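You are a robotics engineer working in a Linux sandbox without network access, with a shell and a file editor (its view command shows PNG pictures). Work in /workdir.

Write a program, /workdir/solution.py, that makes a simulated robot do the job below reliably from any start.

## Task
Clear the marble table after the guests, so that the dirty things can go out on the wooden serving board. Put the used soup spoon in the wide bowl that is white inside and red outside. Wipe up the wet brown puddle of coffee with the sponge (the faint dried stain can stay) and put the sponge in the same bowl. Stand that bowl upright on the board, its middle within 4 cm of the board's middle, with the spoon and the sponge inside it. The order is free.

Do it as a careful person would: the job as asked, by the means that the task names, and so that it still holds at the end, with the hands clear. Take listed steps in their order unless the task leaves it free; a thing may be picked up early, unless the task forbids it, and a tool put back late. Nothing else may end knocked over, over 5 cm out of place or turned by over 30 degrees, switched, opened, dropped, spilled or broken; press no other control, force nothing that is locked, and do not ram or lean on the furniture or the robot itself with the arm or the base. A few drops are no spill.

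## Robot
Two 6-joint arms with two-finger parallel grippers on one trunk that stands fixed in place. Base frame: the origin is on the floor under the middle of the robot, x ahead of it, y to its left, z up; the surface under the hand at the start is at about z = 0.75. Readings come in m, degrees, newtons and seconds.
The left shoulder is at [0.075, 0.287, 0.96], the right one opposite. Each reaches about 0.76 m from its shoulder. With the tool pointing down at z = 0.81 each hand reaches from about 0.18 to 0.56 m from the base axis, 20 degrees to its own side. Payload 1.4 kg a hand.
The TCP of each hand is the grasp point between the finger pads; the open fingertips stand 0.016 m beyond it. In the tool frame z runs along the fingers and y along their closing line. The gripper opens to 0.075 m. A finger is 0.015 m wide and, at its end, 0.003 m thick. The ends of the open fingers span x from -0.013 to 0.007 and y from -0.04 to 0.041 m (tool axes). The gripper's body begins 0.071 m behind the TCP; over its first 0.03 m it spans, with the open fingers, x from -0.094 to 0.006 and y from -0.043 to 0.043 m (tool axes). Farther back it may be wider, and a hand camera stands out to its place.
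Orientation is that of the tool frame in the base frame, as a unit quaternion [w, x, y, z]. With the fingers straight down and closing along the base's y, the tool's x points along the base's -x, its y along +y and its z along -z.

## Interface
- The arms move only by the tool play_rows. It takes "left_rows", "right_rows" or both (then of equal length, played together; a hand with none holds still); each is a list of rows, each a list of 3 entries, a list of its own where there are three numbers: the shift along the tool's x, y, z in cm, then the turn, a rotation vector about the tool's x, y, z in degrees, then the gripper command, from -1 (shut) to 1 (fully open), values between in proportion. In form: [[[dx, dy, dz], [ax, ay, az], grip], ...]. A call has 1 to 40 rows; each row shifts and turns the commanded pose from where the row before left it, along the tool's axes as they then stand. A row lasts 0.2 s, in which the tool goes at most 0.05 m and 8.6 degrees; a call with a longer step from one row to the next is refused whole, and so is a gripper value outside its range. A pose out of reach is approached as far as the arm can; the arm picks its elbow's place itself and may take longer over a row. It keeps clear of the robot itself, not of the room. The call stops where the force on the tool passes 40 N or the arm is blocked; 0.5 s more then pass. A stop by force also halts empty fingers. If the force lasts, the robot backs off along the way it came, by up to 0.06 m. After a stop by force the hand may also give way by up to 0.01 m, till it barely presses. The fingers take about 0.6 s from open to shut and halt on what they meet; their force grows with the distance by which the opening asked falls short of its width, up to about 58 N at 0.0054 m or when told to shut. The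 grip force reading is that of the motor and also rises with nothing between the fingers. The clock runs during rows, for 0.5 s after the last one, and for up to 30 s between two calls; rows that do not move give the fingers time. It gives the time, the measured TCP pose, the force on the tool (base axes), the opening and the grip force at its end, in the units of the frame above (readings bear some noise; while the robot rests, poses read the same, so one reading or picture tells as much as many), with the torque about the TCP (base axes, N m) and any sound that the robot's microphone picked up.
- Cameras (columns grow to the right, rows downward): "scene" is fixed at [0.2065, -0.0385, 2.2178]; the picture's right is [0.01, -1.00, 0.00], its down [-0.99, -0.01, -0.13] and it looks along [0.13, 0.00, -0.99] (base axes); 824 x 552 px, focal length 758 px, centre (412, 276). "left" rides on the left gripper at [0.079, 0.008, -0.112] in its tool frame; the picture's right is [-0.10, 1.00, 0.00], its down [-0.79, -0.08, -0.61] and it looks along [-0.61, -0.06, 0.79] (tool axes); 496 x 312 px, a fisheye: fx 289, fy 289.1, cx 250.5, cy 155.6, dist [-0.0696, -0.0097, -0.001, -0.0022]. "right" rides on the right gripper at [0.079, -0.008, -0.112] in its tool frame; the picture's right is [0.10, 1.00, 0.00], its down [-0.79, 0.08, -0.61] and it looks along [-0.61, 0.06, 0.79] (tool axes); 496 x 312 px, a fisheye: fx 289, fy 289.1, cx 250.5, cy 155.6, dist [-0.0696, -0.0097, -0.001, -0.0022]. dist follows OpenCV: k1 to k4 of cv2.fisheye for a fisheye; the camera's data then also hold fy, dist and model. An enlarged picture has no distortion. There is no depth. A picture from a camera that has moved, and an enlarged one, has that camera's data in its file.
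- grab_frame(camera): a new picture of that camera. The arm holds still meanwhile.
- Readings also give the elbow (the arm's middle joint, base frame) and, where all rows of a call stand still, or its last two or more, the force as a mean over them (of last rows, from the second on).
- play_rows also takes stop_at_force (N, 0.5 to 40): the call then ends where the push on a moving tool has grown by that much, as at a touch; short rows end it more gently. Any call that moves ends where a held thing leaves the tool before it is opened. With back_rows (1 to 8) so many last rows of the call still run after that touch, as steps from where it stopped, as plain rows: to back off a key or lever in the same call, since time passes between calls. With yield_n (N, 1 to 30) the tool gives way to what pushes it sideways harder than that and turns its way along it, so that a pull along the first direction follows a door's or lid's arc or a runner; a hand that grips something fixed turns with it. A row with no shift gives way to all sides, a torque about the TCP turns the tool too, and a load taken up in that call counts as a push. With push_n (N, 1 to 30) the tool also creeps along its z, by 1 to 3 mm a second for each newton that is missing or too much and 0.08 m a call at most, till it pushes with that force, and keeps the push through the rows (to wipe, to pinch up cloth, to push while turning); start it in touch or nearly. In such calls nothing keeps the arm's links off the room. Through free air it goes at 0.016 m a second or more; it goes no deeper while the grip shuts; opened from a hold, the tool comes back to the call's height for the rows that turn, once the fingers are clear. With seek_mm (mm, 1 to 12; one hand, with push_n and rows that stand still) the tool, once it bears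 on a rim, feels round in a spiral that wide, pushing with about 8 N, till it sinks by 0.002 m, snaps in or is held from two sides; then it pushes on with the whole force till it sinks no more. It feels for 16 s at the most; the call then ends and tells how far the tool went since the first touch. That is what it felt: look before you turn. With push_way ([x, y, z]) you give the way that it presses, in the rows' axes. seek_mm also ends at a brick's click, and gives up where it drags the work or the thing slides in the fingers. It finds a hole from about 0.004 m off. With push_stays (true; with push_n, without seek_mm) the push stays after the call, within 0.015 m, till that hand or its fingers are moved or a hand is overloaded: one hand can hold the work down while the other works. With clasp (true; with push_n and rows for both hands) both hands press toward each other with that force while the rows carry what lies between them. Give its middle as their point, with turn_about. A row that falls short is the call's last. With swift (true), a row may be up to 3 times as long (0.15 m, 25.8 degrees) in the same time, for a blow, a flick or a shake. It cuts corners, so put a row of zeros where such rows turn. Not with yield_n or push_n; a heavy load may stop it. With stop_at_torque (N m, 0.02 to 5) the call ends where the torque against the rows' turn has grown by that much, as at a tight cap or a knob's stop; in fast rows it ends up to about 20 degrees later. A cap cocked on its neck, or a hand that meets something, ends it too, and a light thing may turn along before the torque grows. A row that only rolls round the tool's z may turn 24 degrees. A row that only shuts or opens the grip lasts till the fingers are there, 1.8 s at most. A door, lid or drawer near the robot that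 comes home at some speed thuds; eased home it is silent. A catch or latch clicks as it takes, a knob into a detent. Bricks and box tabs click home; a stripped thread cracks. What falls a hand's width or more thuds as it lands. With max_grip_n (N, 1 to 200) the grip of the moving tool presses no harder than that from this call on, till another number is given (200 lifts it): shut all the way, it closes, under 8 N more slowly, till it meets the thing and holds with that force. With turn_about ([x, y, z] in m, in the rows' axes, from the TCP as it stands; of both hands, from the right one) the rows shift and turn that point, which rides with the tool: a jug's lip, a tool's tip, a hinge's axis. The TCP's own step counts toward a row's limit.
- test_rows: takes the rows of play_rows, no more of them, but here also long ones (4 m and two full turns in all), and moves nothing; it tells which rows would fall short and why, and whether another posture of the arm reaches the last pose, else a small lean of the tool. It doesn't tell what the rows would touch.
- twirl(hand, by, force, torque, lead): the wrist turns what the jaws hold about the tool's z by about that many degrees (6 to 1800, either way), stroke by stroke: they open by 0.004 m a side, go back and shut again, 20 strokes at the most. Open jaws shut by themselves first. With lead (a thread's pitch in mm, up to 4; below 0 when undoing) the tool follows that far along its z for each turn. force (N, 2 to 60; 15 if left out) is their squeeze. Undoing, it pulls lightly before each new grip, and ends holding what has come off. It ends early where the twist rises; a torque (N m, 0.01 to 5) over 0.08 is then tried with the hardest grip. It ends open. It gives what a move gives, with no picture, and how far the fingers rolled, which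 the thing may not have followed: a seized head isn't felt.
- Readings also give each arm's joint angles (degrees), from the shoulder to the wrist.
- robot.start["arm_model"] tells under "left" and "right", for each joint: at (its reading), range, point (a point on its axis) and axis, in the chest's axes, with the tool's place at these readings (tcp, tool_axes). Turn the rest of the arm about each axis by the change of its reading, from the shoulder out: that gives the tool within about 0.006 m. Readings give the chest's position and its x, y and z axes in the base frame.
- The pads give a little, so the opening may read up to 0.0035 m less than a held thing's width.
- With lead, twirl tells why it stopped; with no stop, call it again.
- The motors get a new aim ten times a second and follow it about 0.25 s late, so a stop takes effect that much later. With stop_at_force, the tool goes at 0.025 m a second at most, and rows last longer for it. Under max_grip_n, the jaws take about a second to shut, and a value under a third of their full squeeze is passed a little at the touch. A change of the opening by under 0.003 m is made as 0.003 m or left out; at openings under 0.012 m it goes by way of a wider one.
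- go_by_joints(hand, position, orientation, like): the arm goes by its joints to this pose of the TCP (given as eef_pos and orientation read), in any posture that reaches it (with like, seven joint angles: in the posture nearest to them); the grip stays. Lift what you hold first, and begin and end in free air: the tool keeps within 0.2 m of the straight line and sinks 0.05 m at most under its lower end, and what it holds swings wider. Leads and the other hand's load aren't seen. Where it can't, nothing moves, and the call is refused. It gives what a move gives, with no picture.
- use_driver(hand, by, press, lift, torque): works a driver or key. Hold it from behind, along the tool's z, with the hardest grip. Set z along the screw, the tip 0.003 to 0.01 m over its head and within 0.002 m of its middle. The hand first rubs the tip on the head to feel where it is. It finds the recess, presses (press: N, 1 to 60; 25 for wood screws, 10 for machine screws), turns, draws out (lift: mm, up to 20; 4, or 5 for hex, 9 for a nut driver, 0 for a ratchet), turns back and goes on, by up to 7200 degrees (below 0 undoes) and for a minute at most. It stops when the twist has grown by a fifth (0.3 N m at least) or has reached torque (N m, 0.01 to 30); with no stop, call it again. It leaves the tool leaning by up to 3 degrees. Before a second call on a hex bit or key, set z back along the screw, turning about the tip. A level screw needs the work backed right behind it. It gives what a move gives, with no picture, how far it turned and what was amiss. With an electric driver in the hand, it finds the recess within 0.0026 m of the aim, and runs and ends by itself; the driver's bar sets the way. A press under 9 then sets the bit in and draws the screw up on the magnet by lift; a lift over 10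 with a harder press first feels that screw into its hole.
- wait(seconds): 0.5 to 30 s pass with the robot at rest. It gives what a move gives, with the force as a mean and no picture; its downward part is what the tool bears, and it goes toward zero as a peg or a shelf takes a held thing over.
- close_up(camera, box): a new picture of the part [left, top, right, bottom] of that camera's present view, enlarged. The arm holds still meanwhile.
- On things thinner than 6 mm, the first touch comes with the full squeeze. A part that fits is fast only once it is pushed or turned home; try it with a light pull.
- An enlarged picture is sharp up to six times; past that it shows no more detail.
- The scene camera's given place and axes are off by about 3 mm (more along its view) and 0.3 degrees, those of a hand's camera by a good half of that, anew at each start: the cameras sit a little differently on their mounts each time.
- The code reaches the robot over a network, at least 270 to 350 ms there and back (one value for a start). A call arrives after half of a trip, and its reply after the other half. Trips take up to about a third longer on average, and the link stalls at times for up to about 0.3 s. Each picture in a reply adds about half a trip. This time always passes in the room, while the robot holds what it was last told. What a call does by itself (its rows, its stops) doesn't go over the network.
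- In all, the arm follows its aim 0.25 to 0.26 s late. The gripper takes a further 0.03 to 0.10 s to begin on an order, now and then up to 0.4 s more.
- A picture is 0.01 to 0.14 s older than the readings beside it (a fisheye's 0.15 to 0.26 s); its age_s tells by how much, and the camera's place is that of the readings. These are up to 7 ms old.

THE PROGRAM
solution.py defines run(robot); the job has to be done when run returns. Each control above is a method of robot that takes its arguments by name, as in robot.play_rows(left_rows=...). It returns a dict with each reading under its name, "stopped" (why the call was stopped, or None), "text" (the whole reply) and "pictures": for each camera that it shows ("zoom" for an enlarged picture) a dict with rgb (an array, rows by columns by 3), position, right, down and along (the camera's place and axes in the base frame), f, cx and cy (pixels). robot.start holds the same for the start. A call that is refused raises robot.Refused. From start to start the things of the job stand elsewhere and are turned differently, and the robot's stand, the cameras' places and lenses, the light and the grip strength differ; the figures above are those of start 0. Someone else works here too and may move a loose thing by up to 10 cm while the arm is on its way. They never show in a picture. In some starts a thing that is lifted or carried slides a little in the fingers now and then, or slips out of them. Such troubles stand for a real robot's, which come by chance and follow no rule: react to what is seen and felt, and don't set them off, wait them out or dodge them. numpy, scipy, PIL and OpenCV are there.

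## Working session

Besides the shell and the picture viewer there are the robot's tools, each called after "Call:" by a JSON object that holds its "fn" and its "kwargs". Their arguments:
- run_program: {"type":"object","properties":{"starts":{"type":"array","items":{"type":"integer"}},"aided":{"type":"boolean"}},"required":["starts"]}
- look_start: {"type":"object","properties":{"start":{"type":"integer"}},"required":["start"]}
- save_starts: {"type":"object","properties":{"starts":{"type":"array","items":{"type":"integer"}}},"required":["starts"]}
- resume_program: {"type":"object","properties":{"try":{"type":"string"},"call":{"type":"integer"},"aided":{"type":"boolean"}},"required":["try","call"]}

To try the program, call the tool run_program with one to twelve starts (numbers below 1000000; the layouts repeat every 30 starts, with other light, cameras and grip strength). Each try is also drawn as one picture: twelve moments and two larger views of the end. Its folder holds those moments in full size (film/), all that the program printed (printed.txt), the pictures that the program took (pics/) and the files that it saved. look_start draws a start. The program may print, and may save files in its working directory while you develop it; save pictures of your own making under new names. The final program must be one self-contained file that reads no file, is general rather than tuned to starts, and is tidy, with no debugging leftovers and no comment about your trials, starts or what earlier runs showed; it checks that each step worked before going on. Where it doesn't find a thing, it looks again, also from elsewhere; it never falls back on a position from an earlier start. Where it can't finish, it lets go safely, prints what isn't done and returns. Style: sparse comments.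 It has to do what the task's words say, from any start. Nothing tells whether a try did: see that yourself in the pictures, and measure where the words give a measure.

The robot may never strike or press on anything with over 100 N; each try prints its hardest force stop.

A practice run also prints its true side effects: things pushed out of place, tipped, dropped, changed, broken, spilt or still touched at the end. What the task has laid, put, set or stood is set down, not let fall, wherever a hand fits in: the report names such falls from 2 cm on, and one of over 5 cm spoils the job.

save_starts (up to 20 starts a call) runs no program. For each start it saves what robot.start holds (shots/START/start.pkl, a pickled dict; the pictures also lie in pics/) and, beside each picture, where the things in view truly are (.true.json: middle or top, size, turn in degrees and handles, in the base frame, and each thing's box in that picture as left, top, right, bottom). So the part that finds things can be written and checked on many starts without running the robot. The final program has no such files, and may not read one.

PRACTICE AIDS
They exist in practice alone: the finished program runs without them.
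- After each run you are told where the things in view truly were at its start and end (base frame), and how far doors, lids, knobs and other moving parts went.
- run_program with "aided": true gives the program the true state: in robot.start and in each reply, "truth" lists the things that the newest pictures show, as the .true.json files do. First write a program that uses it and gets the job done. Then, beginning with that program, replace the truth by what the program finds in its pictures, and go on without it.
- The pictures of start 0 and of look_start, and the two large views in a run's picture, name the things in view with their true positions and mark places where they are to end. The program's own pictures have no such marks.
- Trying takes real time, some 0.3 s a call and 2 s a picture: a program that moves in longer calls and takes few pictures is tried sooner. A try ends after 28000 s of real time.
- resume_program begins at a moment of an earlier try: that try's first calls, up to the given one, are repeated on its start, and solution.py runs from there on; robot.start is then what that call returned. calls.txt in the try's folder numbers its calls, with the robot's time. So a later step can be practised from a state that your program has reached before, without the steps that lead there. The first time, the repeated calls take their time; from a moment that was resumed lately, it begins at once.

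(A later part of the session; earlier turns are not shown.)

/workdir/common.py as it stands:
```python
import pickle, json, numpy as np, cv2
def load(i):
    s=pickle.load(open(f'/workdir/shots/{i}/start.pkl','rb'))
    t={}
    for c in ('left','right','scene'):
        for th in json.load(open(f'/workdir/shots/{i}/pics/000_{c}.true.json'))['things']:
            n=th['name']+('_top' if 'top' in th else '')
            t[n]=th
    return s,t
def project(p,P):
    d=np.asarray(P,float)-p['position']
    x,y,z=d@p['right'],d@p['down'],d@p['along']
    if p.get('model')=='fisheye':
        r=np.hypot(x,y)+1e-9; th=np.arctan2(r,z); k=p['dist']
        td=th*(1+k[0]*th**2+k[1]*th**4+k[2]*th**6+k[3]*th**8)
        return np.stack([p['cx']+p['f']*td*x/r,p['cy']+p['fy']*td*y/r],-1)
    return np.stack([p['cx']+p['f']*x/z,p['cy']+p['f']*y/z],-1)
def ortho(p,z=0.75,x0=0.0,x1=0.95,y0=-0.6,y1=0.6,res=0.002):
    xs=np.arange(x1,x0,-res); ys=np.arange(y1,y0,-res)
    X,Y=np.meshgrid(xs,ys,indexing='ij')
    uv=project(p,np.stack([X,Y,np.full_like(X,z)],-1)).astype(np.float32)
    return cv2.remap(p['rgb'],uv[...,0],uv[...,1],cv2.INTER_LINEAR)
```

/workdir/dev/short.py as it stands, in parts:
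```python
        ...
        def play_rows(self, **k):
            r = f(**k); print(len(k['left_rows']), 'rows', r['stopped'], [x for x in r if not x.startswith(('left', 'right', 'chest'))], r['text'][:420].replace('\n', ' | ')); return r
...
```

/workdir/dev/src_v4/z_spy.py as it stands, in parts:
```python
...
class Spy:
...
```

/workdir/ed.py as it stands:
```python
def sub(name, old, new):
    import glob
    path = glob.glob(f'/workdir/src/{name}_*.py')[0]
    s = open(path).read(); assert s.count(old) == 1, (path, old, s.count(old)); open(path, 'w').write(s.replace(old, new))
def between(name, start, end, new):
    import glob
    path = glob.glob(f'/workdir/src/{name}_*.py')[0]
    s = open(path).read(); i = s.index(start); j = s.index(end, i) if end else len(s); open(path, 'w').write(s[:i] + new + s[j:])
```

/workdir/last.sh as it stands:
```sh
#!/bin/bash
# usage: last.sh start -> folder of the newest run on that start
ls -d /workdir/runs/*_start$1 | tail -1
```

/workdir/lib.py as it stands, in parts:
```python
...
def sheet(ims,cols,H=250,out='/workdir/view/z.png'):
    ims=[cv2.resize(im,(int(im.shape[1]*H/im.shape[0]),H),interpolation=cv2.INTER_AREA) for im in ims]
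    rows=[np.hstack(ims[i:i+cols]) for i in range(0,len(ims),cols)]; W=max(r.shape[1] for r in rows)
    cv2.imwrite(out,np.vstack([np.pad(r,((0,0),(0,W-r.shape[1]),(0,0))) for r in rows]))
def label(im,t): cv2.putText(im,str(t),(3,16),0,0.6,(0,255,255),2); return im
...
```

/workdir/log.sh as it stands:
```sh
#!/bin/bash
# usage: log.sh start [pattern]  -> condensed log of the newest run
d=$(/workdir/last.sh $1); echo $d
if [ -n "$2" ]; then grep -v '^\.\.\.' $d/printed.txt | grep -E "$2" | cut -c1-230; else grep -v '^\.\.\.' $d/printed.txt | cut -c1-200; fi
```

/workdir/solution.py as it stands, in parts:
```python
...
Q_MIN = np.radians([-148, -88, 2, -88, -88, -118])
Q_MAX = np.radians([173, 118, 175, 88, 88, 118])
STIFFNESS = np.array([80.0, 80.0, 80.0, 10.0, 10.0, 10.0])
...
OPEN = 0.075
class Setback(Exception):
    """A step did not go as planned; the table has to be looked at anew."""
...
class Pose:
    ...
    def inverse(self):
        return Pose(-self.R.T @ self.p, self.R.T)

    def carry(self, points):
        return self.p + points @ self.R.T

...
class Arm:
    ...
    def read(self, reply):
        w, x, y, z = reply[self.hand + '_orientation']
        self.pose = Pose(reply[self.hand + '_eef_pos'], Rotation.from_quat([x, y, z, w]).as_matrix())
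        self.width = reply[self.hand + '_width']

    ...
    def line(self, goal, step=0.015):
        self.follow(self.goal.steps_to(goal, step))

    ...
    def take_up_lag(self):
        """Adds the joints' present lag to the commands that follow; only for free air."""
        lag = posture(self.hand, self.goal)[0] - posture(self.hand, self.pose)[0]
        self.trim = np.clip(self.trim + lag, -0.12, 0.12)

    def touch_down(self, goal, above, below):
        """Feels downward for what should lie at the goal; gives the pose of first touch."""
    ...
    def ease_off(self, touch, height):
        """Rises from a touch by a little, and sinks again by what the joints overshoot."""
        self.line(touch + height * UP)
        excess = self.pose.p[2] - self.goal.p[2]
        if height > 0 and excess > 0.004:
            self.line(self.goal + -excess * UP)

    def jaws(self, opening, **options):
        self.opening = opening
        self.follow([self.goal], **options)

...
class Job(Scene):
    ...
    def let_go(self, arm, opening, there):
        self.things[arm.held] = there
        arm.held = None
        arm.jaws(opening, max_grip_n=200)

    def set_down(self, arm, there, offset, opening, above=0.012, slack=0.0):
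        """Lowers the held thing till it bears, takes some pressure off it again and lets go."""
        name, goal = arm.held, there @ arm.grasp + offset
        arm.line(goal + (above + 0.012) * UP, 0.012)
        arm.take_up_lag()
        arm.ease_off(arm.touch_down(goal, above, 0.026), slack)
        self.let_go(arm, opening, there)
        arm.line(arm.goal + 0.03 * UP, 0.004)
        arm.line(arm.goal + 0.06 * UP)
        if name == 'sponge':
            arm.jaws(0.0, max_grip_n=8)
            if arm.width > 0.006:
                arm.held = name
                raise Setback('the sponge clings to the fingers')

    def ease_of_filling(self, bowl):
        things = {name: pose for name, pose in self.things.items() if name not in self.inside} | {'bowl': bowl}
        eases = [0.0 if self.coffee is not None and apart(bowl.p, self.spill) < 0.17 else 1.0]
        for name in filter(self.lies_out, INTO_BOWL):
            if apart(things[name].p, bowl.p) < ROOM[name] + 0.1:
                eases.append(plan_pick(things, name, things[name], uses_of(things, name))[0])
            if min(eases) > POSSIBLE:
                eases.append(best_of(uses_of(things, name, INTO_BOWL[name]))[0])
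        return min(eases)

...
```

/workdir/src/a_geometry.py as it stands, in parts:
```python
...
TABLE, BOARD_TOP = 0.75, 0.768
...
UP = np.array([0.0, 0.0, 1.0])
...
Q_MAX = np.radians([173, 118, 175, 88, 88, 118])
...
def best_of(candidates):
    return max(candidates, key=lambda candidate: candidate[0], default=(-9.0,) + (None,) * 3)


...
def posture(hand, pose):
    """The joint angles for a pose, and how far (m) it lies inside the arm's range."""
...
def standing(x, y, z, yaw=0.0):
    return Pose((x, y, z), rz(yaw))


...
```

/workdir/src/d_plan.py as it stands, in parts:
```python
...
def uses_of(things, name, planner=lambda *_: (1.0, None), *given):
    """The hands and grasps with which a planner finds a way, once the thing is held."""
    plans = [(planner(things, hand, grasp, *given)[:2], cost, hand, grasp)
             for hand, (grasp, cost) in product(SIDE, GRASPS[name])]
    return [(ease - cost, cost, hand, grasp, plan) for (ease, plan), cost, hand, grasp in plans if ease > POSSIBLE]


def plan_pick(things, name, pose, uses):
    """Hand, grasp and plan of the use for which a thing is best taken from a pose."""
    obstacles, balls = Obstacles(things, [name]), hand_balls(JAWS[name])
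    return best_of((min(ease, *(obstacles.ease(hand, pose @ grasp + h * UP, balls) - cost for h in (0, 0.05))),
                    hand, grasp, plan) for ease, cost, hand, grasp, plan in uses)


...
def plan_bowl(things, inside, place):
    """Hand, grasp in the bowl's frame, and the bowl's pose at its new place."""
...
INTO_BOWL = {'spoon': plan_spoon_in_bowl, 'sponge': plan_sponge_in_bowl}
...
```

```bash
cd /workdir && cat > t33.py <<'E'
from lib import *
from common import load
import sys
def things_of(i):
    s,T=load(i)
    g=lambda n:[v for k,v in T.items() if n in k and 'centre' in v][0]
    b=[v for k,v in T.items() if 'board' in k][0]; bp=b.get('top') or b['centre']
    sp=g('spoon'); sg=g('sponge')
    k=np.array(sg['corners'])[:,:2]; d=max((k[1]-k[0],k[2]-k[1]),key=np.linalg.norm); y=np.arctan2(d[1],d[0])
    th={'bowl':standing(*g('bowl')['centre'][:2],TABLE),'board':standing(*bp[:2],TABLE,np.radians(b['yaw'])),'spoon':standing(*sp['centre'][:2],TABLE,np.radians(sp['yaw'])),'sponge':standing(*sg['centre'][:2],TABLE,y)}
    return th,T
if __name__=='__main__':
  for i in range(20):
    out=[]
    for lim in (88,84):
        Q_MAX[3]=np.radians(lim)
        th,T=things_of(i)
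        e,h,gr,there=plan_bowl(th,set(),np.r_[th['board'].p[:2],BOARD_TOP])
        q=lambda h,p:np.degrees(posture(h,p)[0][3])
        s=f'bowl {e:.2f} q{q(h,th["bowl"]@gr):.0f},{q(h,there@gr+.05*UP):.0f}' if h else 'bowl none'
        if i!=12: th['bowl']=there
        for n in ('spoon','sponge'):
            u=uses_of(th,n,INTO_BOWL[n]); e,h,gr,there=plan_pick(th,n,th[n],u)
            pl=plan_pick(th,n,th[n],uses_of(th,n))[0]
            s+=f' {n} {e:5.2f}/{pl:5.2f}/{best_of(u)[0]:5.2f}'+(f' q{q(h,th[n]@gr+.05*UP):.0f},{q(h,there@gr+.08*UP):.0f}' if h else '')
        out.append(s)
    print(i,' | '.join(out),flush=True)
E
python3 t33.py
```

```text
0 bowl 0.98 q5,5 spoon  0.93/ 1.00/ 0.93 q73,43 sponge -2.23/-2.13/ 1.00 q84,78 | bowl 0.98 q5,5 spoon  0.92/ 1.00/ 0.93 q73,43 sponge -2.23/-2.13/ 0.94 q84,67
1 bowl 0.98 q11,6 spoon  0.93/ 1.00/ 0.93 q61,43 sponge -2.18/-2.09/ 1.00 q75,20 | bowl 0.98 q11,6 spoon  0.93/ 1.00/ 0.93 q61,43 sponge -2.18/-2.09/ 1.00 q75,20
2 bowl 0.99 q2,6 spoon  0.59/ 1.00/ 0.93 q36,38 sponge -2.22/-0.02/ 1.00 q84,78 | bowl 0.99 q2,6 spoon  0.59/ 1.00/ 0.93 q36,38 sponge -2.22/-0.02/ 0.94 q84,63
3 bowl 0.99 q7,9 spoon  0.92/ 1.00/ 0.93 q34,52 sponge  0.57/ 0.88/ 1.00 q25,15 | bowl 0.99 q7,9 spoon  0.92/ 1.00/ 0.93 q34,52 sponge  0.57/ 0.88/ 1.00 q25,15
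4 bowl 0.97 q8,6 spoon  0.93/ 1.00/ 0.93 q65,40 sponge -2.24/-2.05/ 1.00 q69,69 | bowl 0.97 q8,6 spoon  0.93/ 1.00/ 0.93 q65,40 sponge -2.24/-2.05/ 0.94 q69,69
5 bowl 0.95 q18,7 spoon  0.74/ 1.00/ 0.93 q40,70 sponge -2.25/ 0.59/ 0.88 q84,66 | bowl 0.95 q18,7 spoon  0.74/ 1.00/ 0.93 q40,70 sponge -2.25/ 0.59/ 0.88 q84,66
6 bowl 0.96 q1,14 spoon  0.34/ 1.00/ 0.34 q51,47 sponge -2.20/ 0.94/ 0.80 q85,61 | bowl 0.96 q1,14 spoon  0.34/ 1.00/ 0.34 q51,47 sponge -2.20/ 0.94/ 0.80 q85,61
7 bowl 0.99 q3,8 spoon  0.32/ 1.00/ 0.93 q57,78 sponge  0.62/ 0.94/ 1.00 q24,35 | bowl 0.99 q3,8 spoon  0.32/ 1.00/ 0.93 q57,78 sponge  0.62/ 0.94/ 1.00 q24,35
8 bowl 0.97 q2,5 spoon  0.34/ 1.00/ 0.93 q79,43 sponge -2.18/ 0.88/ 1.00 q71,67 | bowl 0.97 q2,5 spoon  0.34/ 1.00/ 0.93 q79,43 sponge -2.18/ 0.88/ 0.94 q71,67
9 bowl 1.00 q-2,10 spoon  0.92/ 1.00/ 0.93 q70,50 sponge -2.15/-2.06/ 1.00 q71,15 | bowl 1.00 q-2,10 spoon  0.92/ 1.00/ 0.93 q70,50 sponge -2.15/-2.06/ 1.00 q71,15
10 bowl 1.03 q-10,10 spoon  0.92/ 1.00/ 0.93 q36,50 sponge -2.16/-2.16/ 1.00 q86,64 | bowl 1.03 q-10,10 spoon  0.92/ 1.00/ 0.93 q36,50 sponge -2.16/-2.16/ 1.00 q86,64
11 bowl 0.97 q7,5 spoon  0.93/ 1.00/ 0.93 q48,38 sponge -2.26/ 0.55/ 1.00 q69,67 | bowl 0.97 q7,5 spoon  0.93/ 1.00/ 0.93 q48,38 sponge -2.26/ 0.55/ 0.94 q69,67
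12 bowl 0.83 q2,34 spoon  0.62/ 1.00/ 0.63 q23,57 sponge  0.88/ 1.00/ 0.88 q11,44 | bowl 0.83 q2,34 spoon  0.62/ 1.00/ 0.63 q23,57 sponge  0.88/ 1.00/ 0.88 q11,44
13 bowl 0.98 q7,6 spoon  0.19/ 1.00/ 0.93 q68,76 sponge  0.33/ 0.64/ 1.00 q56,22 | bowl 0.98 q7,6 spoon  0.19/ 1.00/ 0.93 q68,76 sponge  0.33/ 0.64/ 1.00 q56,22
14 bowl 0.99 q-5,6 spoon  0.93/ 1.00/ 0.93 q69,37 sponge -2.21/ 0.88/ 0.94 q55,35 | bowl 0.99 q-5,6 spoon  0.93/ 1.00/ 0.93 q69,37 sponge -2.21/ 0.88/ 0.94 q55,35
15 bowl 0.96 q20,7 spoon  0.64/ 1.00/ 0.93 q10,65 sponge -2.24/-0.00/ 0.88 q84,49 | bowl 0.96 q20,7 spoon  0.64/ 1.00/ 0.93 q10,65 sponge -2.24/-0.00/ 0.88 q84,49
16 bowl 0.97 q3,6 spoon  0.93/ 1.00/ 0.93 q53,42 sponge -2.33/-2.13/ 0.92 q83,67 | bowl 0.97 q3,6 spoon  0.93/ 1.00/ 0.93 q53,42 sponge -2.33/-2.13/ 0.92 q83,67
17 bowl 0.99 q5,10 spoon  0.92/ 1.00/ 0.93 q41,56 sponge -2.15/-2.09/ 1.00 q74,44 | bowl 0.99 q5,10 spoon  0.92/ 1.00/ 0.93 q41,56 sponge -2.15/-2.09/ 1.00 q74,44
18 bowl 0.96 q1,8 spoon  0.82/ 1.00/ 0.82 q74,40 sponge -2.15/ 0.94/ 0.88 q85,54 | bowl 0.96 q1,8 spoon  0.78/ 1.00/ 0.82 q61,45 sponge -2.15/ 0.94/ 0.88 q85,54
19 bowl 1.00 q10,9 spoon  0.92/ 1.00/ 0.93 q28,52 sponge  0.80/ 0.94/ 1.00 q28,35 | bowl 1.00 q10,9 spoon  0.92/ 1.00/ 0.93 q28,52 sponge  0.80/ 0.94/ 1.00 q28,35
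```

```bash
cd /workdir && grep -c plan_drag runs/033_*/printed.txt; python3 -c "
from t33 import *
for i in range(20):
    th,T=things_of(i); print(i,{k:F(v.p[:2]) for k,v in th.items()})
"
```

```text
runs/033_start102/printed.txt:0
runs/033_start104/printed.txt:0
runs/033_start65/printed.txt:0
runs/033_start67/printed.txt:0
runs/033_start69/printed.txt:1
runs/033_start73/printed.txt:0
runs/033_start75/printed.txt:1
runs/033_start78/printed.txt:0
runs/033_start90/printed.txt:1
runs/033_start92/printed.txt:1
runs/033_start96/printed.txt:0
runs/033_start98/printed.txt:0
0 {'bowl': '[596 -12]', 'board': '[520 -222]', 'spoon': '[303 24]', 'sponge': '[676 177]'}
1 {'bowl': '[628 6]', 'board': '[446 -249]', 'spoon': '[352 27]', 'sponge': '[688 264]'}
2 {'bowl': '[555 19]', 'board': '[528 -264]', 'spoon': '[313 -25]', 'sponge': '[630 207]'}
3 {'bowl': '[579 45]', 'board': '[417 -249]', 'spoon': '[360 72]', 'sponge': '[582 217]'}
4 {'bowl': '[613 -9]', 'board': '[522 -304]', 'spoon': '[292 8]', 'sponge': '[653 259]'}
5 {'bowl': '[654 26]', 'board': '[551 -219]', 'spoon': '[333 76]', 'sponge': '[636 245]'}
6 {'bowl': '[499 83]', 'board': '[624 -173]', 'spoon': '[339 -37]', 'sponge': '[525 309]'}
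7 {'bowl': '[553 24]', 'board': '[414 -205]', 'spoon': '[411 25]', 'sponge': '[533 215]'}
8 {'bowl': '[576 -19]', 'board': '[520 -247]', 'spoon': '[398 5]', 'sponge': '[618 199]'}
9 {'bowl': '[540 -20]', 'board': '[404 -256]', 'spoon': '[391 -6]', 'sponge': '[654 158]'}
10 {'bowl': '[497 -87]', 'board': '[408 -333]', 'spoon': '[358 82]', 'sponge': '[699 -35]'}
11 {'bowl': '[586 29]', 'board': '[522 -252]', 'spoon': '[331 29]', 'sponge': '[606 338]'}
12 {'bowl': '[545 28]', 'board': '[730 -114]', 'spoon': '[399 -92]', 'sponge': '[476 289]'}
13 {'bowl': '[602 -2]', 'board': '[448 -256]', 'spoon': '[381 59]', 'sponge': '[597 299]'}
14 {'bowl': '[540 -70]', 'board': '[534 -349]', 'spoon': '[305 29]', 'sponge': '[553 216]'}
15 {'bowl': '[665 27]', 'board': '[556 -204]', 'spoon': '[357 1]', 'sponge': '[642 261]'}
16 {'bowl': '[555 38]', 'board': '[547 -239]', 'spoon': '[366 41]', 'sponge': '[742 230]'}
17 {'bowl': '[583 2]', 'board': '[395 -220]', 'spoon': '[328 57]', 'sponge': '[695 217]'}
18 {'bowl': '[554 4]', 'board': '[575 -236]', 'spoon': '[321 -42]', 'sponge': '[533 185]'}
19 {'bowl': '[584 66]', 'board': '[389 -171]', 'spoon': '[318 50]', 'sponge': '[558 312]'}
```

```bash
cd /workdir && grep -v '^\.\.\.' runs/033_start104/printed.txt | awk '/^#11[0-9] /{f=1} f' | cut -c1-190 | head -90
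```

```text
#110 212s r line<approach p[423 -8 811] err[-2 -3 -1] rot[-0.4 0.6 -0.2] F[-3 -2 0] w74.7 g0 
#111 pic right sight
   found [422 -5 750] yaw 134 shift [-2 -0] sure 1.00
#112 215s r line<touch_down p[424 -4 770] err[2 2 2] rot[0.2 -0.5 0.1] F[-5 -4 2] w74.7 g0 
#113 216s r line<touch_down p[424 -3 770] err[2 2 8] rot[0.2 -0.6 0.1] F[-1 -1 5] w74.4 g0 
#114 218s r line<ease_off p[422 -5 773] err[-0 1 -0] rot[-0.1 0.0 0.1] F[-2 -1 -4] w74.7 g0 
#115 221s r jaws<close_on p[426 -2 776] err[4 3 3] rot[0.2 -1.0 -0.1] F[4 3 -2] w44.3 g8 
#116 222s r line<take p[424 -4 806] err[2 1 -2] rot[-0.2 -0.4 -0.1] F[-0 -1 -3] w43.4 g8 
#118 233s r travel<lower_into_bowl p[524 -326 940] err[1 1 2] rot[0.3 -0.4 -0.0] F[4 1 1] w43.4 g8 
#119 234s r line<lower_into_bowl p[522 -326 916] err[-1 1 -3] rot[0.3 0.5 -0.1] F[9 1 2] w43.4 g8 
#120 pic scene bowl_is_gone sponge[520 -327 907]top0.927
   found [532 -332 768] yaw 0 shift [0 0] sure 0.91
#121 pic right sight
   found [541 -337 774] yaw 0 shift [9 -5] sure 0.60
#122 239s r line<lower_into_bowl p[530 -328 900] err[-1 1 1] rot[0.3 -0.1 -0.1] F[-6 1 0] w43.4 g7 
#123 pic right sight sponge[528 -329 893]top0.912
   found [542 -337 771] yaw 0 shift [10 -5] sure 0.71
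#124 243s r line<set_down p[532 -330 892] err[2 0 3] rot[0.1 -0.5 0.2] F[3 1 1] w43.4 g8 
#125 245s r line<touch_down p[530 -331 876] err[-0 -1 -2] rot[-0.3 0.0 0.2] F[6 1 2] w43.4 g8 
#126 246s r line<touch_down p[529 -331 869] err[-1 -1 -3] rot[-0.2 0.1 0.2] F[2 0 1] w43.4 g8 
#127 248s r line<touch_down p[529 -331 864] err[-1 -1 -1] rot[-0.3 0.0 0.2] F[6 1 1] w43.4 g8 
#128 249s r line<touch_down p[529 -331 858] err[-1 -1 -1] rot[-0.2 0.1 0.2] F[-4 0 1] w43.4 g8 
#129 250s r line<touch_down p[530 -332 852] err[0 -2 -2] rot[-0.2 0.3 0.1] F[0 0 2] w43.4 g8 
#130 252s r line<touch_down p[530 -332 847] err[-0 -2 -0] rot[-0.2 0.1 0.1] F[0 1 1] w43.4 g8 
#131 253s r line<touch_down p[529 -332 841] err[-1 -2 0] rot[-0.1 0.4 0.1] F[0 0 2] w43.4 g8 
#132 254s r line<touch_down p[529 -333 835] err[-2 -3 -0] rot[-0.2 0.6 0.1] F[-2 1 2] w43.4 g8 
#133 255s r line<touch_down p[528 -332 830] err[-2 -2 1] rot[-0.2 0.5 0.1] F[-0 0 2] w43.4 g7 
#134 257s r line<touch_down p[529 -333 825] err[-1 -3 2] rot[-0.3 0.2 -0.0] F[-1 1 2] w43.4 g8 
#135 258s r line<touch_down p[530 -334 822] err[-1 -4 5] rot[-0.5 0.1 -0.0] F[-2 -0 2] w43.4 g8 
#136 259s r line<ease_off p[527 -334 828] err[-4 -4 -3] rot[-0.6 0.7 -0.0] F[-3 1 -3] w43.4 g8 
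#137 260s r jaws<let_go p[528 -334 830] err[-3 -4 -2] rot[-0.6 0.5 -0.0] F[3 0 -2] w75.0 g0 
#138 263s r line<set_down p[530 -334 858] err[-1 -4 -4] rot[-0.6 0.5 -0.0] F[-0 -0 -2] w75.0 g0 
#139 265s r line<set_down p[530 -333 916] err[-1 -3 -5] rot[-0.5 0.3 0.1] F[-9 0 -4] w75.0 g0 
#140 268s r jaws<set_down p[531 -332 920] err[1 -2 -1] rot[-0.4 0.0 0.2] F[8 -0 2] w39.4 g5 
the sponge clings to the fingers
#141 269s r line<recover p[531 -333 941] err[1 -3 -1] rot[-0.3 -0.4 0.2] F[-8 1 -3] w39.4 g5 
#143 280s r travel<recover p[421 -7 813] err[-1 -2 0] rot[-0.0 0.5 0.1] F[1 0 1] w39.4 g5 
#144 281s r line<set_down p[422 -6 800] err[-1 -1 3] rot[0.3 0.4 0.1] F[-2 -2 2] w39.4 g5 
#145 283s r line<touch_down p[422 -4 790] err[-1 2 5] rot[0.5 -0.1 0.3] F[2 0 4] w39.4 g5 
#146 284s r line<touch_down p[422 -4 787] err[0 1 8] rot[0.7 0.1 0.2] F[-4 -3 6] w39.4 g6 
#147 285s r line<ease_off p[421 -3 790] err[-1 2 3] rot[0.4 0.1 0.1] F[3 2 -1] w39.4 g5 
#148 286s r jaws<let_go p[421 -4 791] err[-1 2 4] rot[0.2 0.1 0.0] F[-1 -2 -0] w75.0 g0 
#149 289s r line<set_down p[420 -5 812] err[-2 1 -5] rot[-0.1 0.6 0.0] F[-1 -1 -3] w75.0 g0 
#150 291s r line<set_down p[421 -4 873] err[-1 1 -4] rot[-0.1 0.4 0.1] F[1 -0 -2] w75.0 g0 
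#151 296s r jaws<set_down p[422 -4 877] err[-0 2 -0] rot[0.1 -0.2 -0.1] F[0 -0 -1] w0.0 g0 
#152 298s r recover<run p[466 26 955] err[44 32 -2] rot[6.8 -10.2 -0.1] F[2 0 -1] w0.0 g0 
#153 300s r travel<park p[478 -195 995] err[0 0 0] rot[0.0 0.0 0.0] F[-3 0 -3] w0.0 g0 the right arm fell short
== survey {'bowl': ('[532 -332 768]', 0), 'board': ('[532 -345 750]', 164), 'spoon': ('[581 -360 826]', 150), 'sponge': ('[422 -5 748]', 134)} in {'spoon'} coffee None sponge 
   the right arm fell short
the right arm fell short
#154 302s r travel<park p[475 -201 996] err[0 0 0] rot[0.0 0.0 0.0] F[9 3 3] w0.0 g0 the right arm fell short
== survey {'bowl': ('[532 -332 768]', 0), 'board': ('[532 -345 750]', 164), 'spoon': ('[581 -360 826]', 150), 'sponge': ('[422 -5 748]', 134)} in {'spoon'} coffee None sponge 
   the right arm fell short
the right arm fell short
#155 305s r travel<park p[189 -451 1016] err[-11 -1 16] rot[-0.9 1.5 0.1] F[2 0 1] w0.0 g0 
#156 pic scene survey spoon[588 -361 833]t41y145 sponge[421 -12 766]top0.782
#157 pic zoom look_into_bowl
#158 pic zoom survey
== survey {'bowl': ('[532 -332 768]', 0), 'board': ('[532 -344 750]', 163), 'spoon': ('[582 -358 826]', 152), 'sponge': ('[420 -7 750]', 127)} in {'spoon'} coffee None sponge 
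   bowl:1.70 board:0.84 bowl:1.72 handle:0.40 sponge:0.00 edge:0.00 sponge:0.99 edge:0.98 
-- plan_pick sponge ease 1.00 right 0.0s uses 16 best 1.00
-- plan_pick sponge ease 0.80 right 0.0s uses 8 best 0.80
#159 315s r travel<approach p[420 -7 880] err[0 0 3] rot[0.4 0.1 0.0] F[-1 -2 -0] w75.0 g0 
#160 316s r line<approach p[420 -6 849] err[0 2 2] rot[0.4 0.1 0.1] F[1 1 2] w75.0 g0 
#161 pic right sight
   found [421 5 750] yaw 130 shift [2 13] sure 1.00
#162 318s r line<approach p[420 2 811] err[-1 -3 -1] rot[-0.2 0.2 -0.3] F[-6 -5 2] w75.0 g0 
#163 pic right sight
   found [420 3 750] yaw 130 shift [-1 -2] sure 1.00
#164 321s r line<touch_down p[421 5 770] err[1 2 2] rot[0.1 -0.0 0.3] F[-2 -1 3] w74.7 g0 
#165 322s r line<touch_down p[421 5 770] err[1 2 8] rot[0.1 -0.0 0.3] F[-1 -1 4] w74.7 g0 
#166 323s r line<ease_off p[419 4 772] err[-1 1 -1] rot[-0.5 0.2 0.4] F[-3 -3 -2] w75.0 g0 
#167 327s r jaws<close_on p[422 7 777] err[3 4 4] rot[0.0 -0.5 0.5] F[4 3 -1] w44.3 g8 
#168 329s r line<take p[419 4 806] err[-0 1 -3] rot[-0.5 -0.0 0.4] F[-1 -2 -3] w44.3 g7 
#169 333s r travel<lower_into_bowl p[527 -329 943] err[4 -1 5] rot[0.3 -0.8 0.2] F[-4 1 -0] w44.3 g8 
#170 334s r line<lower_into_bowl p[524 -329 916] err[1 -2 -2] rot[0.2 0.3 0.1] F[6 -0 1] w44.3 g7 
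#171 pic scene bowl_is_gone sponge[521 -330 905]top0.923
   found [532 -332 768] yaw 0 shift [0 0] sure 0.94
#172 pic right sight
   found [541 -337 773] yaw 0 shift [9 -5] sure 0.62
#173 340s r line<lower_into_bowl p[531 -329 905] err[-0 1 6] rot[0.3 -0.7 0.1] F[3 1 2] w44.3 g7 
#174 pic right sight sponge[528 -329 896]top0.914
   found [543 -337 771] yaw 0 shift [11 -5] sure 0.71
#175 344s r line<set_down p[531 -329 886] err[-0 1 -3] rot[0.0 0.4 -0.2] F[-0 0 1] w44.3 g7 
#176 345s r line<touch_down p[530 -330 874] err[-1 1 -4] rot[-0.0 0.3 -0.0] F[5 0 1] w44.3 g8 
#177 347s r line<touch_down p[530 -330 869] err[-1 1 -2] rot[-0.0 0.2 -0.2] F[1 0 1] w44.3 g7 
#178 348s r line<touch_down p[532 -330 865] err[1 1 0] rot[0.1 -0.1 -0.2] F[-1 -0 1] w44.3 g8 
#179 349s r line<touch_down p[531 -330 860] err[0 0 0] rot[0.1 -0.1 -0.2] F[-0 0 2] w44.3 g7 
#180 350s r line<touch_down p[531 -331 853] err[0 0 -0] rot[0.1 -0.1 -0.2] F[0 -0 1] w44.3 g7 
#181 352s r line<touch_down p[531 -331 848] err[0 -0 1] rot[-0.0 -0.3 -0.2] F[0 0 1] w44.3 g7 
```

```bash
cd /workdir && cat dev/r13.py | head -30; sed -n 130,145p runs/033_start104/calls.txt | cut -c1-200
cat > dev/r14.py <<'E'

def run(robot):
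    r=robot.grab_frame(camera='right')
    print([ (t['name'],t.get('centre'),t.get('corners'),t.get('size'),t.get('tilt'),t.get('yaw')) for t in r['truth']])
    print(robot.start['right_eef_pos'],robot.start['right_orientation'],robot.start['right_width'])
    r=robot.grab_frame(camera='scene')
    r=robot.close_up(camera='scene',box=[520,150,660,290])
E
cat src/[a-e]_*.py src/z_spy.py dev/r14.py > solution.py
```

```text
def run(robot):
    s = Spy(robot)
    job = Job(s)
    for hand, k in (('right', 1), ('left', -1)):
        arm = job.arms[hand]
        for base in ((0, 20, 70), (10, 50, 32)):
            for q6 in (0, -80, 80, -110):
                out = []
                for q4 in (75, 82, 87):
                    goal = links(hand, np.radians([base[0] * k, *base[1:], q4, 0, q6]))[1]
                    try:
                        arm.travel(goal, {}) if q4 == 75 else arm.line(goal)
                    except Setback as e:
                        print(e)
                    out.append((s.last[hand + '_joint angles'][4], round(float(np.linalg.norm(s.last[hand + '_ft_torque'])), 2)))
                print('>>', hand, base, q6, out)
        arm.park({})
    print('\n' + '.' * 2500)
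130 251.5 s play_rows
131 252.8 s play_rows
132 254.1 s play_rows
133 255.4 s play_rows
134 256.7 s play_rows
135 257.9 s play_rows
136 259.1 s play_rows
137 260.3 s play_rows
138 262.8 s play_rows
139 264.6 s play_rows
140 268.1 s play_rows
141 269.4 s play_rows
142 278.5 s play_rows
143 280.0 s play_rows
144 281.2 s play_rows
145 282.7 s play_rows
```

Call:
{"fn": "resume_program", "kwargs": {"try": "033_start104", "call": 139, "aided": true}}

```text
start 104: the program ran to its end; ended at 266 s after 3 calls; force stops 0; side effects: dish sponge is still touched; picture: runs/037_start104/film.png
truly, at the start (base frame, m): soup spoon middle [0.305, 0.029, 0.759], turned -87.0 degrees; noodle bowl middle [0.54, -0.07, 0.792], turned 180.0 degrees; sponge middle [0.553, 0.216, 0.766]; wooden serving board top [0.534, -0.349, 0.768], turned -17.0 degrees
truly, at the end (base frame, m): soup spoon middle [0.588, -0.361, 0.833], turned 145.0 degrees; noodle bowl middle [0.532, -0.336, 0.81], turned 148.0 degrees; sponge middle [0.523, -0.34, 0.896]; wooden serving board top [0.534, -0.349, 0.768], turned -17.0 degrees; wooden serving board middle [0.534, -0.349, 0.759], turned -17.0 degrees
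[('soup spoon', [0.588, -0.361, 0.833], None, [0.177, 0.045, 0.018], 41, 145.0), ('noodle bowl', [0.532, -0.336, 0.81], None, [0.19, 0.187, 0.085], 0, 148.0), ('sponge', [0.523, -0.34, 0.896], [[0.501, -0.391, 0.894], [0.56, -0.38, 0.886], [0.544, -0.289, 0.897], [0.485, -0.3, 0.905]], None, None, None), ('wooden serving board', None, None, [0.26, 0.12], None, -17.0), ('wooden serving board', [0.534, -0.349, 0.759], None, [0.32, 0.154, 0.018], 0, -17.0)]
[0.5299, -0.3331, 0.9163] [0.006, 0.794, -0.608, 0.0] 0.075
```

```bash
cd /workdir && ls runs/037_start104/pics && python3 -c "
from lib import *
import glob
fs=sorted(glob.glob('runs/037_start104/pics/*.png'))[-3:]
print(fs)
sheet([cv2.imread(f) for f in fs if 'scene' not in f],2,500)"
```

```text
171_right.json
171_right.png
172_scene.json
172_scene.png
173_zoom.json
173_zoom.png
['runs/037_start104/pics/171_right.png', 'runs/037_start104/pics/172_scene.png', 'runs/037_start104/pics/173_zoom.png']
```

View /workdir/view/z.png

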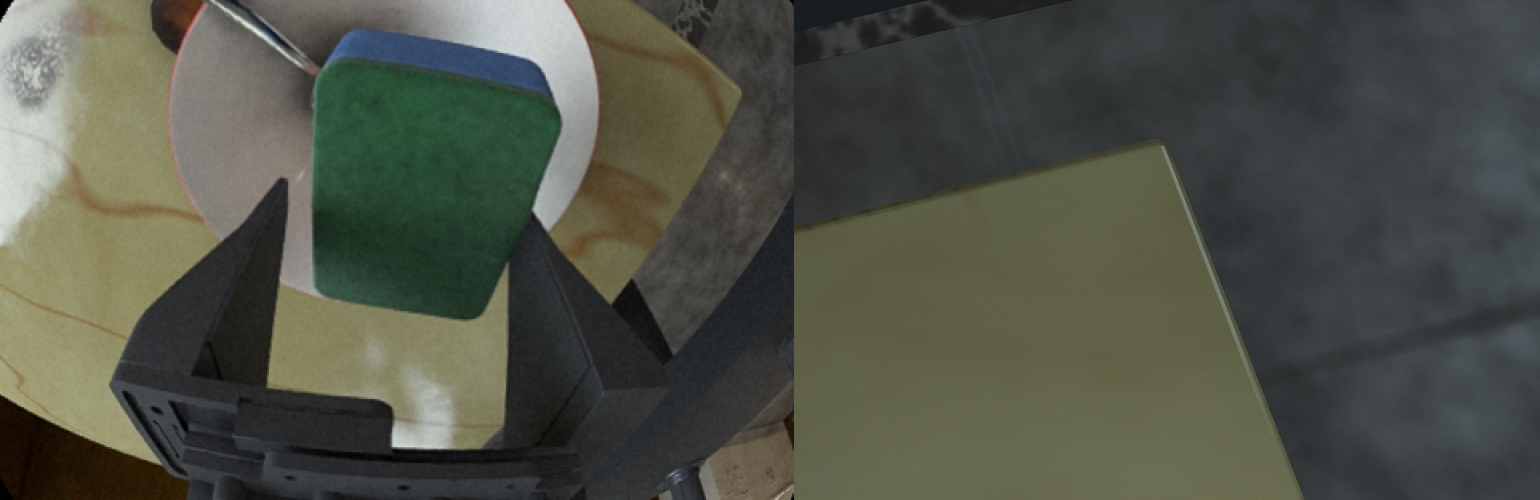

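```bash
cd /workdir && cat > dev/r14.py <<'E'

def run(robot):
    job = Job(robot); arm = job.arms['right']
    def show(t):
        r=robot.grab_frame(camera='right')
        s=[t for t in r['truth'] if t['name']=='sponge'][0]
        print(t, np.round(arm.pose.p,3), arm.width, 'sponge in tool', np.round(1000*arm.pose.inverse().carry(np.array([s['centre']]+s['corners']))).astype(int).tolist(), s['centre'])
    show('start')
    for k in range(4):
        r=robot.play_rows(right_rows=[[[0,0,-0.4],[0,0,0],1]]*2); arm.read(r); show('up')
E
cat src/[a-e]_*.py src/z_spy.py dev/r14.py > solution.py
```

```text
(no output)
```

Call:
{"fn": "resume_program", "kwargs": {"try": "033_start104", "call": 137, "aided": true}}

```text
start 104: the program ran to its end; ended at 269 s after 9 calls; force stops 0; side effects: dish sponge is still touched; picture: runs/038_start104/film.png
truly, at the start (base frame, m): soup spoon middle [0.305, 0.029, 0.759], turned -87.0 degrees; noodle bowl middle [0.54, -0.07, 0.792], turned 180.0 degrees; sponge middle [0.553, 0.216, 0.766]; wooden serving board top [0.534, -0.349, 0.768], turned -17.0 degrees
truly, at the end (base frame, m): soup spoon middle [0.588, -0.362, 0.833], turned 144.0 degrees; noodle bowl middle [0.532, -0.336, 0.81], turned 148.0 degrees; sponge middle [0.524, -0.344, 0.839]; wooden serving board top [0.534, -0.349, 0.768], turned -17.0 degrees; wooden serving board middle [0.534, -0.349, 0.759], turned -17.0 degrees
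start [ 0.528 -0.334  0.83 ] 0.075 sponge in tool [[0, 7, 5], [46, 37, -3], [44, -24, 18], [-45, -24, 14], [-44, 37, 3]] [0.521, -0.336, 0.825]
up [ 0.528 -0.334  0.837] 0.075 sponge in tool [[1, 7, 12], [46, 38, 1], [46, -22, 25], [-43, -24, 22], [-45, 35, 24]] [0.521, -0.337, 0.825]
up [ 0.529 -0.334  0.843] 0.075 sponge in tool [[4, 8, 18], [48, 41, 25], [51, -19, 28], [-41, -25, 12], [-45, 35, 8]] [0.522, -0.34, 0.825]
up [ 0.53  -0.334  0.852] 0.075 sponge in tool [[7, 8, 22], [47, 46, 25], [54, -16, 8], [-34, -29, 19], [-40, 33, 36]] [0.523, -0.343, 0.83]
up [ 0.53  -0.334  0.86 ] 0.075 sponge in tool [[9, 8, 21], [47, 48, 25], [58, -13, 7], [-29, -32, 19], [-40, 30, 36]] [0.524, -0.345, 0.839]
```

```bash
cd /workdir && cp -r src dev/src_v5 && python3 - <<'E'
from ed import *
sub('a',"Q_MAX = np.radians([173, 118, 175, 88, 88, 118])","Q_MAX = np.radians([173, 118, 175, 83, 88, 118])")
between('e',"    def set_down(","    def ease_of_filling",'''    def set_down(self, arm, there, offset, opening, above=0.012, slack=0.0):
        """Lowers the held thing till it bears, takes some pressure off it again and lets go."""
        name, goal = arm.held, there @ arm.grasp + offset
        arm.line(goal + (above + 0.012) * UP, 0.012)
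        arm.take_up_lag()
        for _ in range(3):
            arm.ease_off(arm.touch_down(goal, above, 0.026), slack)
            self.let_go(arm, opening, there)
            arm.line(arm.goal + 0.05 * UP, 0.005)
            if not (name == 'sponge' and self.sponge_clings(arm)):
                arm.line(arm.goal + 0.04 * UP)
                return
            above, slack = arm.goal.p[2] - goal.p[2] - 0.012, 0.0
        raise Setback('the sponge clings to the fingers')

    def sponge_clings(self, arm):
        """The foam may catch on an open finger; if so, it is held again."""
        arm.jaws(0.0, max_grip_n=8)
        arm.held = 'sponge' if arm.width > 0.006 else None
        return bool(arm.held)

''')
E
cat > dev/r14.py <<'E'

def run(robot):
    s = Spy(robot); job = Job(s); arm = job.arms['right']
    arm.held='sponge'; arm.grasp=Pose((0,0,0),np.eye(3)); arm.opening=0
    arm.grasp = standing(*arm.pose.p[:2],arm.pose.p[2]-.025,0).inverse()@arm.pose
    there=arm.pose@arm.grasp.inverse()
    goal=arm.pose
    name='sponge'; opening=OPEN; above=0;slack=0.009; self=job
    for k in range(3):
            if k: arm.ease_off(arm.touch_down(goal, above, 0.026), slack)
            self.let_go(arm, opening, there)
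            arm.line(arm.goal + 0.05 * UP, 0.005)
            s.grab_frame(camera='right')
            if not (name == 'sponge' and self.sponge_clings(arm)):
                arm.line(arm.goal + 0.04 * UP)
                break
            s.grab_frame(camera='right')
            above, slack = arm.goal.p[2] - goal.p[2] - 0.012, 0.0
    s.grab_frame(camera='right')
    print('\n' + '.' * 2500)
E
cat src/[a-e]_*.py src/z_spy.py dev/r14.py > solution.py
```

```text
(no output)
```

Call:
{"fn": "resume_program", "kwargs": {"try": "033_start104", "call": 137, "aided": true}}

```text
start 104: the program ran to its end; ended at 273 s after 6 calls; force stops 0; side effects: dish sponge is still touched; picture: runs/039_start104/film.png
truly, at the start (base frame, m): soup spoon middle [0.305, 0.029, 0.759], turned -87.0 degrees; noodle bowl middle [0.54, -0.07, 0.792], turned 180.0 degrees; sponge middle [0.553, 0.216, 0.766]; wooden serving board top [0.534, -0.349, 0.768], turned -17.0 degrees
truly, at the end (base frame, m): soup spoon middle [0.589, -0.362, 0.833], turned 144.0 degrees; noodle bowl middle [0.532, -0.336, 0.81], turned 148.0 degrees; sponge middle [0.541, -0.336, 0.881]; wooden serving board middle [0.534, -0.349, 0.759], turned -17.0 degrees
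................................................................................................................................................................................................................................................................................................................................................................................................................................................................................................................................................................................................................................................................................................................................................................................................................................................................................................................................................................................................................................................................................................................................................................................................................................................................................................................................................................................................................................................................................................................................................................................................................................................................................................................................................................................................................................................................................................................................................................................................................................................................................................................................................................................................................................................................................................................................................................................................................................................................................................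...................................................................................................
```

```bash
cd /workdir && ./log.sh 104
```

```text
/workdir/runs/039_start104
#1 261s r jaws<let_go p[528 -334 830] err[0 0 0] rot[0.0 0.0 0.0] F[3 -0 -0] w75.0 g0 
#2 264s r line<run p[530 -334 885] err[2 1 5] rot[0.3 -0.8 0.0] F[0 1 -1] w75.0 g0 
#3 pic right <module> spoon[588 -361 833]t42y145 bowl[532 -336 810]t0y148 sponge[522 -337 851]top0.872 board[534 -349 759]t0y-17
#4 271s r jaws<sponge_clings p[530 -333 888] err[3 1 8] rot[0.4 -1.0 0.0] F[3 -0 2] w0.3 g49 
#5 272s r line<run p[530 -333 928] err[3 1 8] rot[0.4 -1.4 0.0] F[-11 1 -3] w0.3 g49 
#6 pic right <module> spoon[589 -362 833]t42y144 sponge[540 -336 881]top0.914
```

```bash
cd /workdir && python3 -c "
from lib import *
import glob
fs=sorted(glob.glob('runs/038_start104/pics/*_right.png'))[-5:]+sorted(glob.glob('runs/039_start104/pics/*_right.png'))[-2:]
print(fs)
sheet([label(cv2.imread(f),f[5:8]+f[-14:-4]) for f in fs],3,312)"
```

```text
['runs/038_start104/pics/169_right.png', 'runs/038_start104/pics/171_right.png', 'runs/038_start104/pics/173_right.png', 'runs/038_start104/pics/175_right.png', 'runs/038_start104/pics/177_right.png', 'runs/039_start104/pics/172_right.png', 'runs/039_start104/pics/175_right.png']
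```

View /workdir/view/z.png

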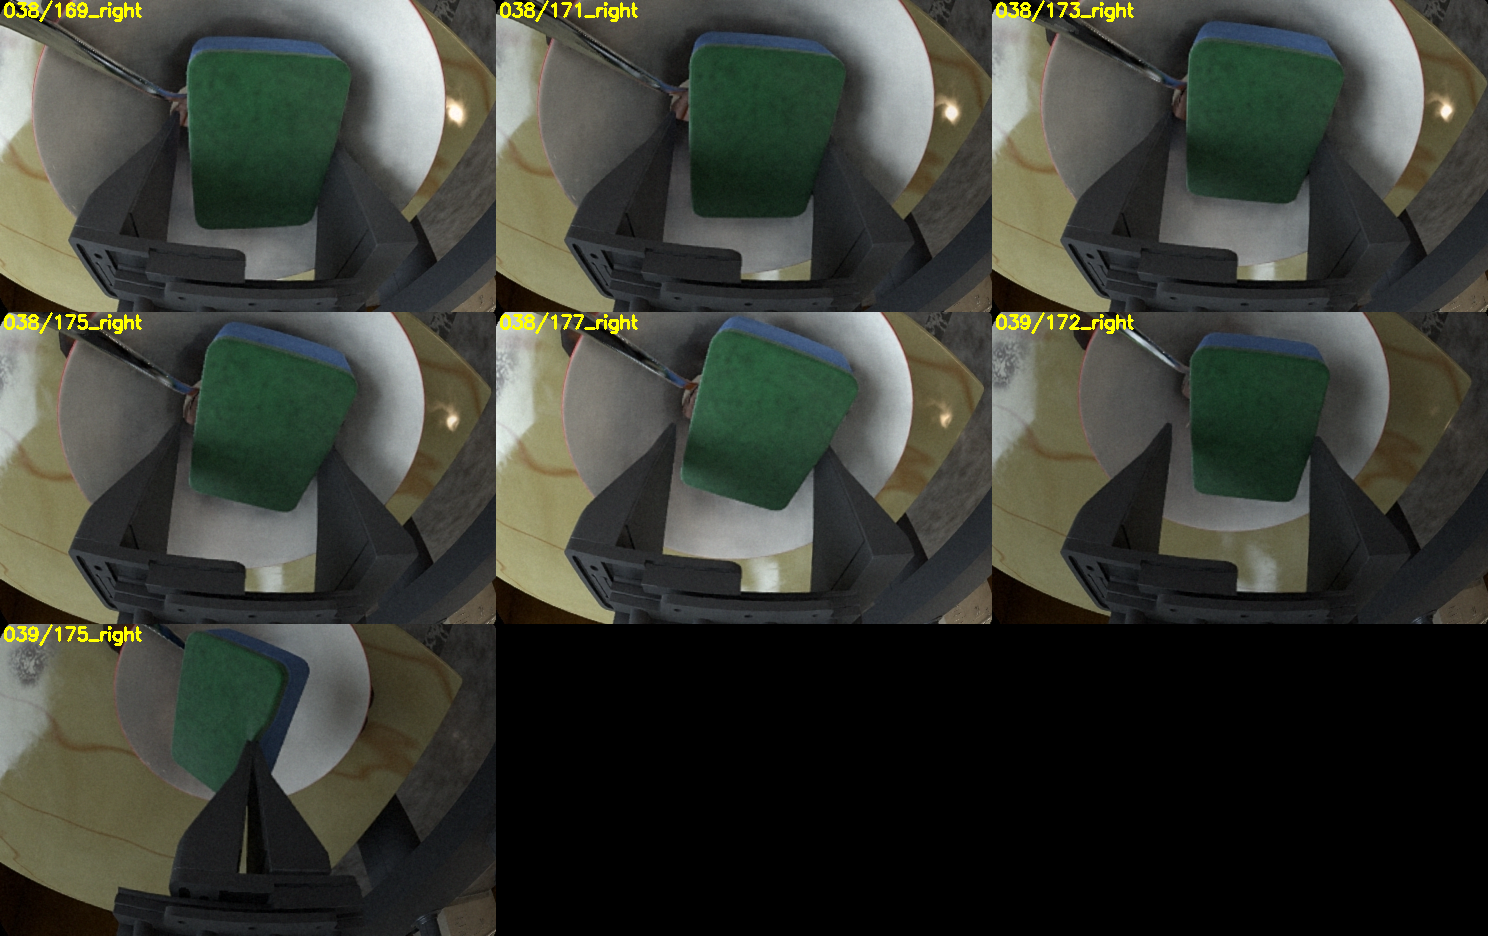

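```bash
cd /workdir && cat > dev/r14.py <<'E'

def run(robot):
    job = Job(robot); arm = job.arms['right']
    def show(t):
        r=robot.grab_frame(camera='right')
        s=[t for t in r['truth'] if t['name']=='sponge'][0]
        print(t, np.round(arm.pose.p,3), arm.width, 'sponge in tool', np.round(1000*arm.pose.inverse().carry(np.array(s['centre']))).astype(int).tolist(), s['centre'], s['top_z'])
    g=arm.goal; y=g.R[:,1]
    show('start')
    arm.line(g+.006*y,.004); show('+6')
    arm.line(g+.012*y,.004); show('+12')
    arm.line(arm.goal+.05*UP,.005); show('up')
E
cat src/[a-e]_*.py src/z_spy.py dev/r14.py > solution.py
```

```text
(no output)
```

Call:
{"fn": "resume_program", "kwargs": {"try": "033_start104", "call": 137, "aided": true}}

```text
start 104: the program crashed; ended at 262 s after 2 calls; force stops 0; side effects: none; picture: runs/040_start104/film.png
truly, at the start (base frame, m): soup spoon middle [0.305, 0.029, 0.759], turned -87.0 degrees; noodle bowl middle [0.54, -0.07, 0.792], turned 180.0 degrees; sponge middle [0.553, 0.216, 0.766]; wooden serving board top [0.534, -0.349, 0.768], turned -17.0 degrees
truly, at the end (base frame, m): soup spoon middle [0.588, -0.361, 0.833], turned 145.0 degrees; noodle bowl middle [0.532, -0.336, 0.81], turned 148.0 degrees; sponge middle [0.521, -0.336, 0.825]; wooden serving board middle [0.534, -0.349, 0.759], turned -17.0 degrees
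start [ 0.528 -0.334  0.83 ] 0.075 sponge in tool [0, 7, 5] [0.521, -0.336, 0.825] 0.843
Traceback (most recent call last):
  File "solution.py", line 1144, in run
    arm.line(g+.006*y,.004); show('+6')
    ~~~~~~~~^^^^^^^^^^^^^^^
  File "solution.py", line 427, in line
    self.follow(self.goal.steps_to(goal, step))
    ~~~~~~~~~~~^^^^^^^^^^^^^^^^^^^^^^^^^^^^^^^^
  File "solution.py", line 1091, in g
    after(self, a, k, out); return out
    ~~~~~^^^^^^^^^^^^^^^^^
  File "solution.py", line 1098, in _moved
    print(f'#{s.n} {s.t:.0f}s {A.hand[0]} {who[0][0]}<{who[1][0]} p{_f(A.pose.p, 1000)} err{_f(A.pose.p - A.goal.p, 1000)} rot{_f(e, 1, 1)} F{_f(s.last[A.hand + "_ft_force"])} w{A.width * 1000:.1f} g{s.last[A.hand + "_grip_force"]:.0f}', out or '')
                   ^^^^^^^^^
TypeError: unsupported format string passed to function.__format__
```

```bash
cd /workdir && cat > dev/r14.py <<'E'

def run(robot):
    job = Job(robot); arm = job.arms['right']
    def show(t):
        r=robot.grab_frame(camera='right')
        s=[t for t in r['truth'] if t['name']=='sponge'][0]
        print(t, np.round(arm.pose.p,3), arm.width, 'sponge in tool', np.round(1000*arm.pose.inverse().carry(np.array(s['centre']))).astype(int).tolist(), s['centre'], s['top_z'])
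    g=arm.goal; y=g.R[:,1]
    show('start')
    arm.line(g+.006*y,.004); show('+6')
    arm.line(arm.goal+.05*UP,.005); show('up')
E
cat src/[a-e]_*.py dev/r14.py > solution.py
```

```text
(no output)
```

Call:
{"fn": "resume_program", "kwargs": {"try": "033_start104", "call": 137, "aided": true}}

```text
start 104: the program ran to its end; ended at 267 s after 5 calls; force stops 0; side effects: none; picture: runs/041_start104/film.png
truly, at the start (base frame, m): soup spoon middle [0.305, 0.029, 0.759], turned -87.0 degrees; noodle bowl middle [0.54, -0.07, 0.792], turned 180.0 degrees; sponge middle [0.553, 0.216, 0.766]; wooden serving board top [0.534, -0.349, 0.768], turned -17.0 degrees
truly, at the end (base frame, m): soup spoon middle [0.588, -0.361, 0.833], turned 145.0 degrees; noodle bowl middle [0.532, -0.336, 0.81], turned 148.0 degrees; sponge middle [0.522, -0.337, 0.825]; wooden serving board middle [0.534, -0.349, 0.759], turned -17.0 degrees
start [ 0.528 -0.334  0.83 ] 0.075 sponge in tool [0, 7, 5] [0.521, -0.336, 0.825] 0.843
+6 [ 0.526 -0.335  0.835] 0.075 sponge in tool [0, 5, 10] [0.521, -0.337, 0.825] 0.843
up [ 0.523 -0.337  0.884] 0.075 sponge in tool [-1, 1, 59] [0.522, -0.337, 0.825] 0.843
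```

```bash
cd /workdir && cat > dev/r14.py <<'E'

def run(robot):
    job = Job(robot); arm = job.arms['right']
    def show(t):
        r=robot.grab_frame(camera='right')
        s=[t for t in r['truth'] if t['name']=='sponge'][0]
        print(t, np.round(arm.pose.p,3), arm.width, 'sponge in tool', np.round(1000*arm.pose.inverse().carry(np.array(s['centre']))).astype(int).tolist(), s['centre'], s['top_z'])
    g=arm.goal; y=g.R[:,1]
    show('start')
    arm.line(arm.goal+.05*UP,.005); show('up')
    arm.line(g,.005); show('down')
    arm.line(g+.006*y,.004); show('+6')
    arm.line(arm.goal+.05*UP,.005); show('up')
E
cat src/[a-e]_*.py dev/r14.py > solution.py
```

```text
(no output)
```

Call:
{"fn": "resume_program", "kwargs": {"try": "033_start104", "call": 137, "aided": true}}

```text
start 104: the program ran to its end; ended at 274 s after 9 calls; force stops 0; side effects: none; picture: runs/042_start104/film.png
truly, at the start (base frame, m): soup spoon middle [0.305, 0.029, 0.759], turned -87.0 degrees; noodle bowl middle [0.54, -0.07, 0.792], turned 180.0 degrees; sponge middle [0.553, 0.216, 0.766]; wooden serving board top [0.534, -0.349, 0.768], turned -17.0 degrees
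truly, at the end (base frame, m): soup spoon middle [0.588, -0.361, 0.833], turned 145.0 degrees; noodle bowl middle [0.532, -0.336, 0.81], turned 148.0 degrees; sponge middle [0.524, -0.336, 0.824]; wooden serving board middle [0.534, -0.349, 0.759], turned -17.0 degrees
start [ 0.528 -0.334  0.83 ] 0.075 sponge in tool [0, 7, 5] [0.521, -0.336, 0.825] 0.843
up [ 0.53  -0.334  0.884] 0.075 sponge in tool [-1, 11, 36] [0.52, -0.336, 0.847] 0.869
down [ 0.53  -0.334  0.838] 0.075 sponge in tool [0, 7, 14] [0.524, -0.336, 0.824] 0.845
+6 [ 0.525 -0.336  0.835] 0.075 sponge in tool [-1, 1, 11] [0.524, -0.336, 0.824] 0.844
up [ 0.525 -0.336  0.885] 0.075 sponge in tool [-1, 1, 61] [0.524, -0.336, 0.824] 0.844
```

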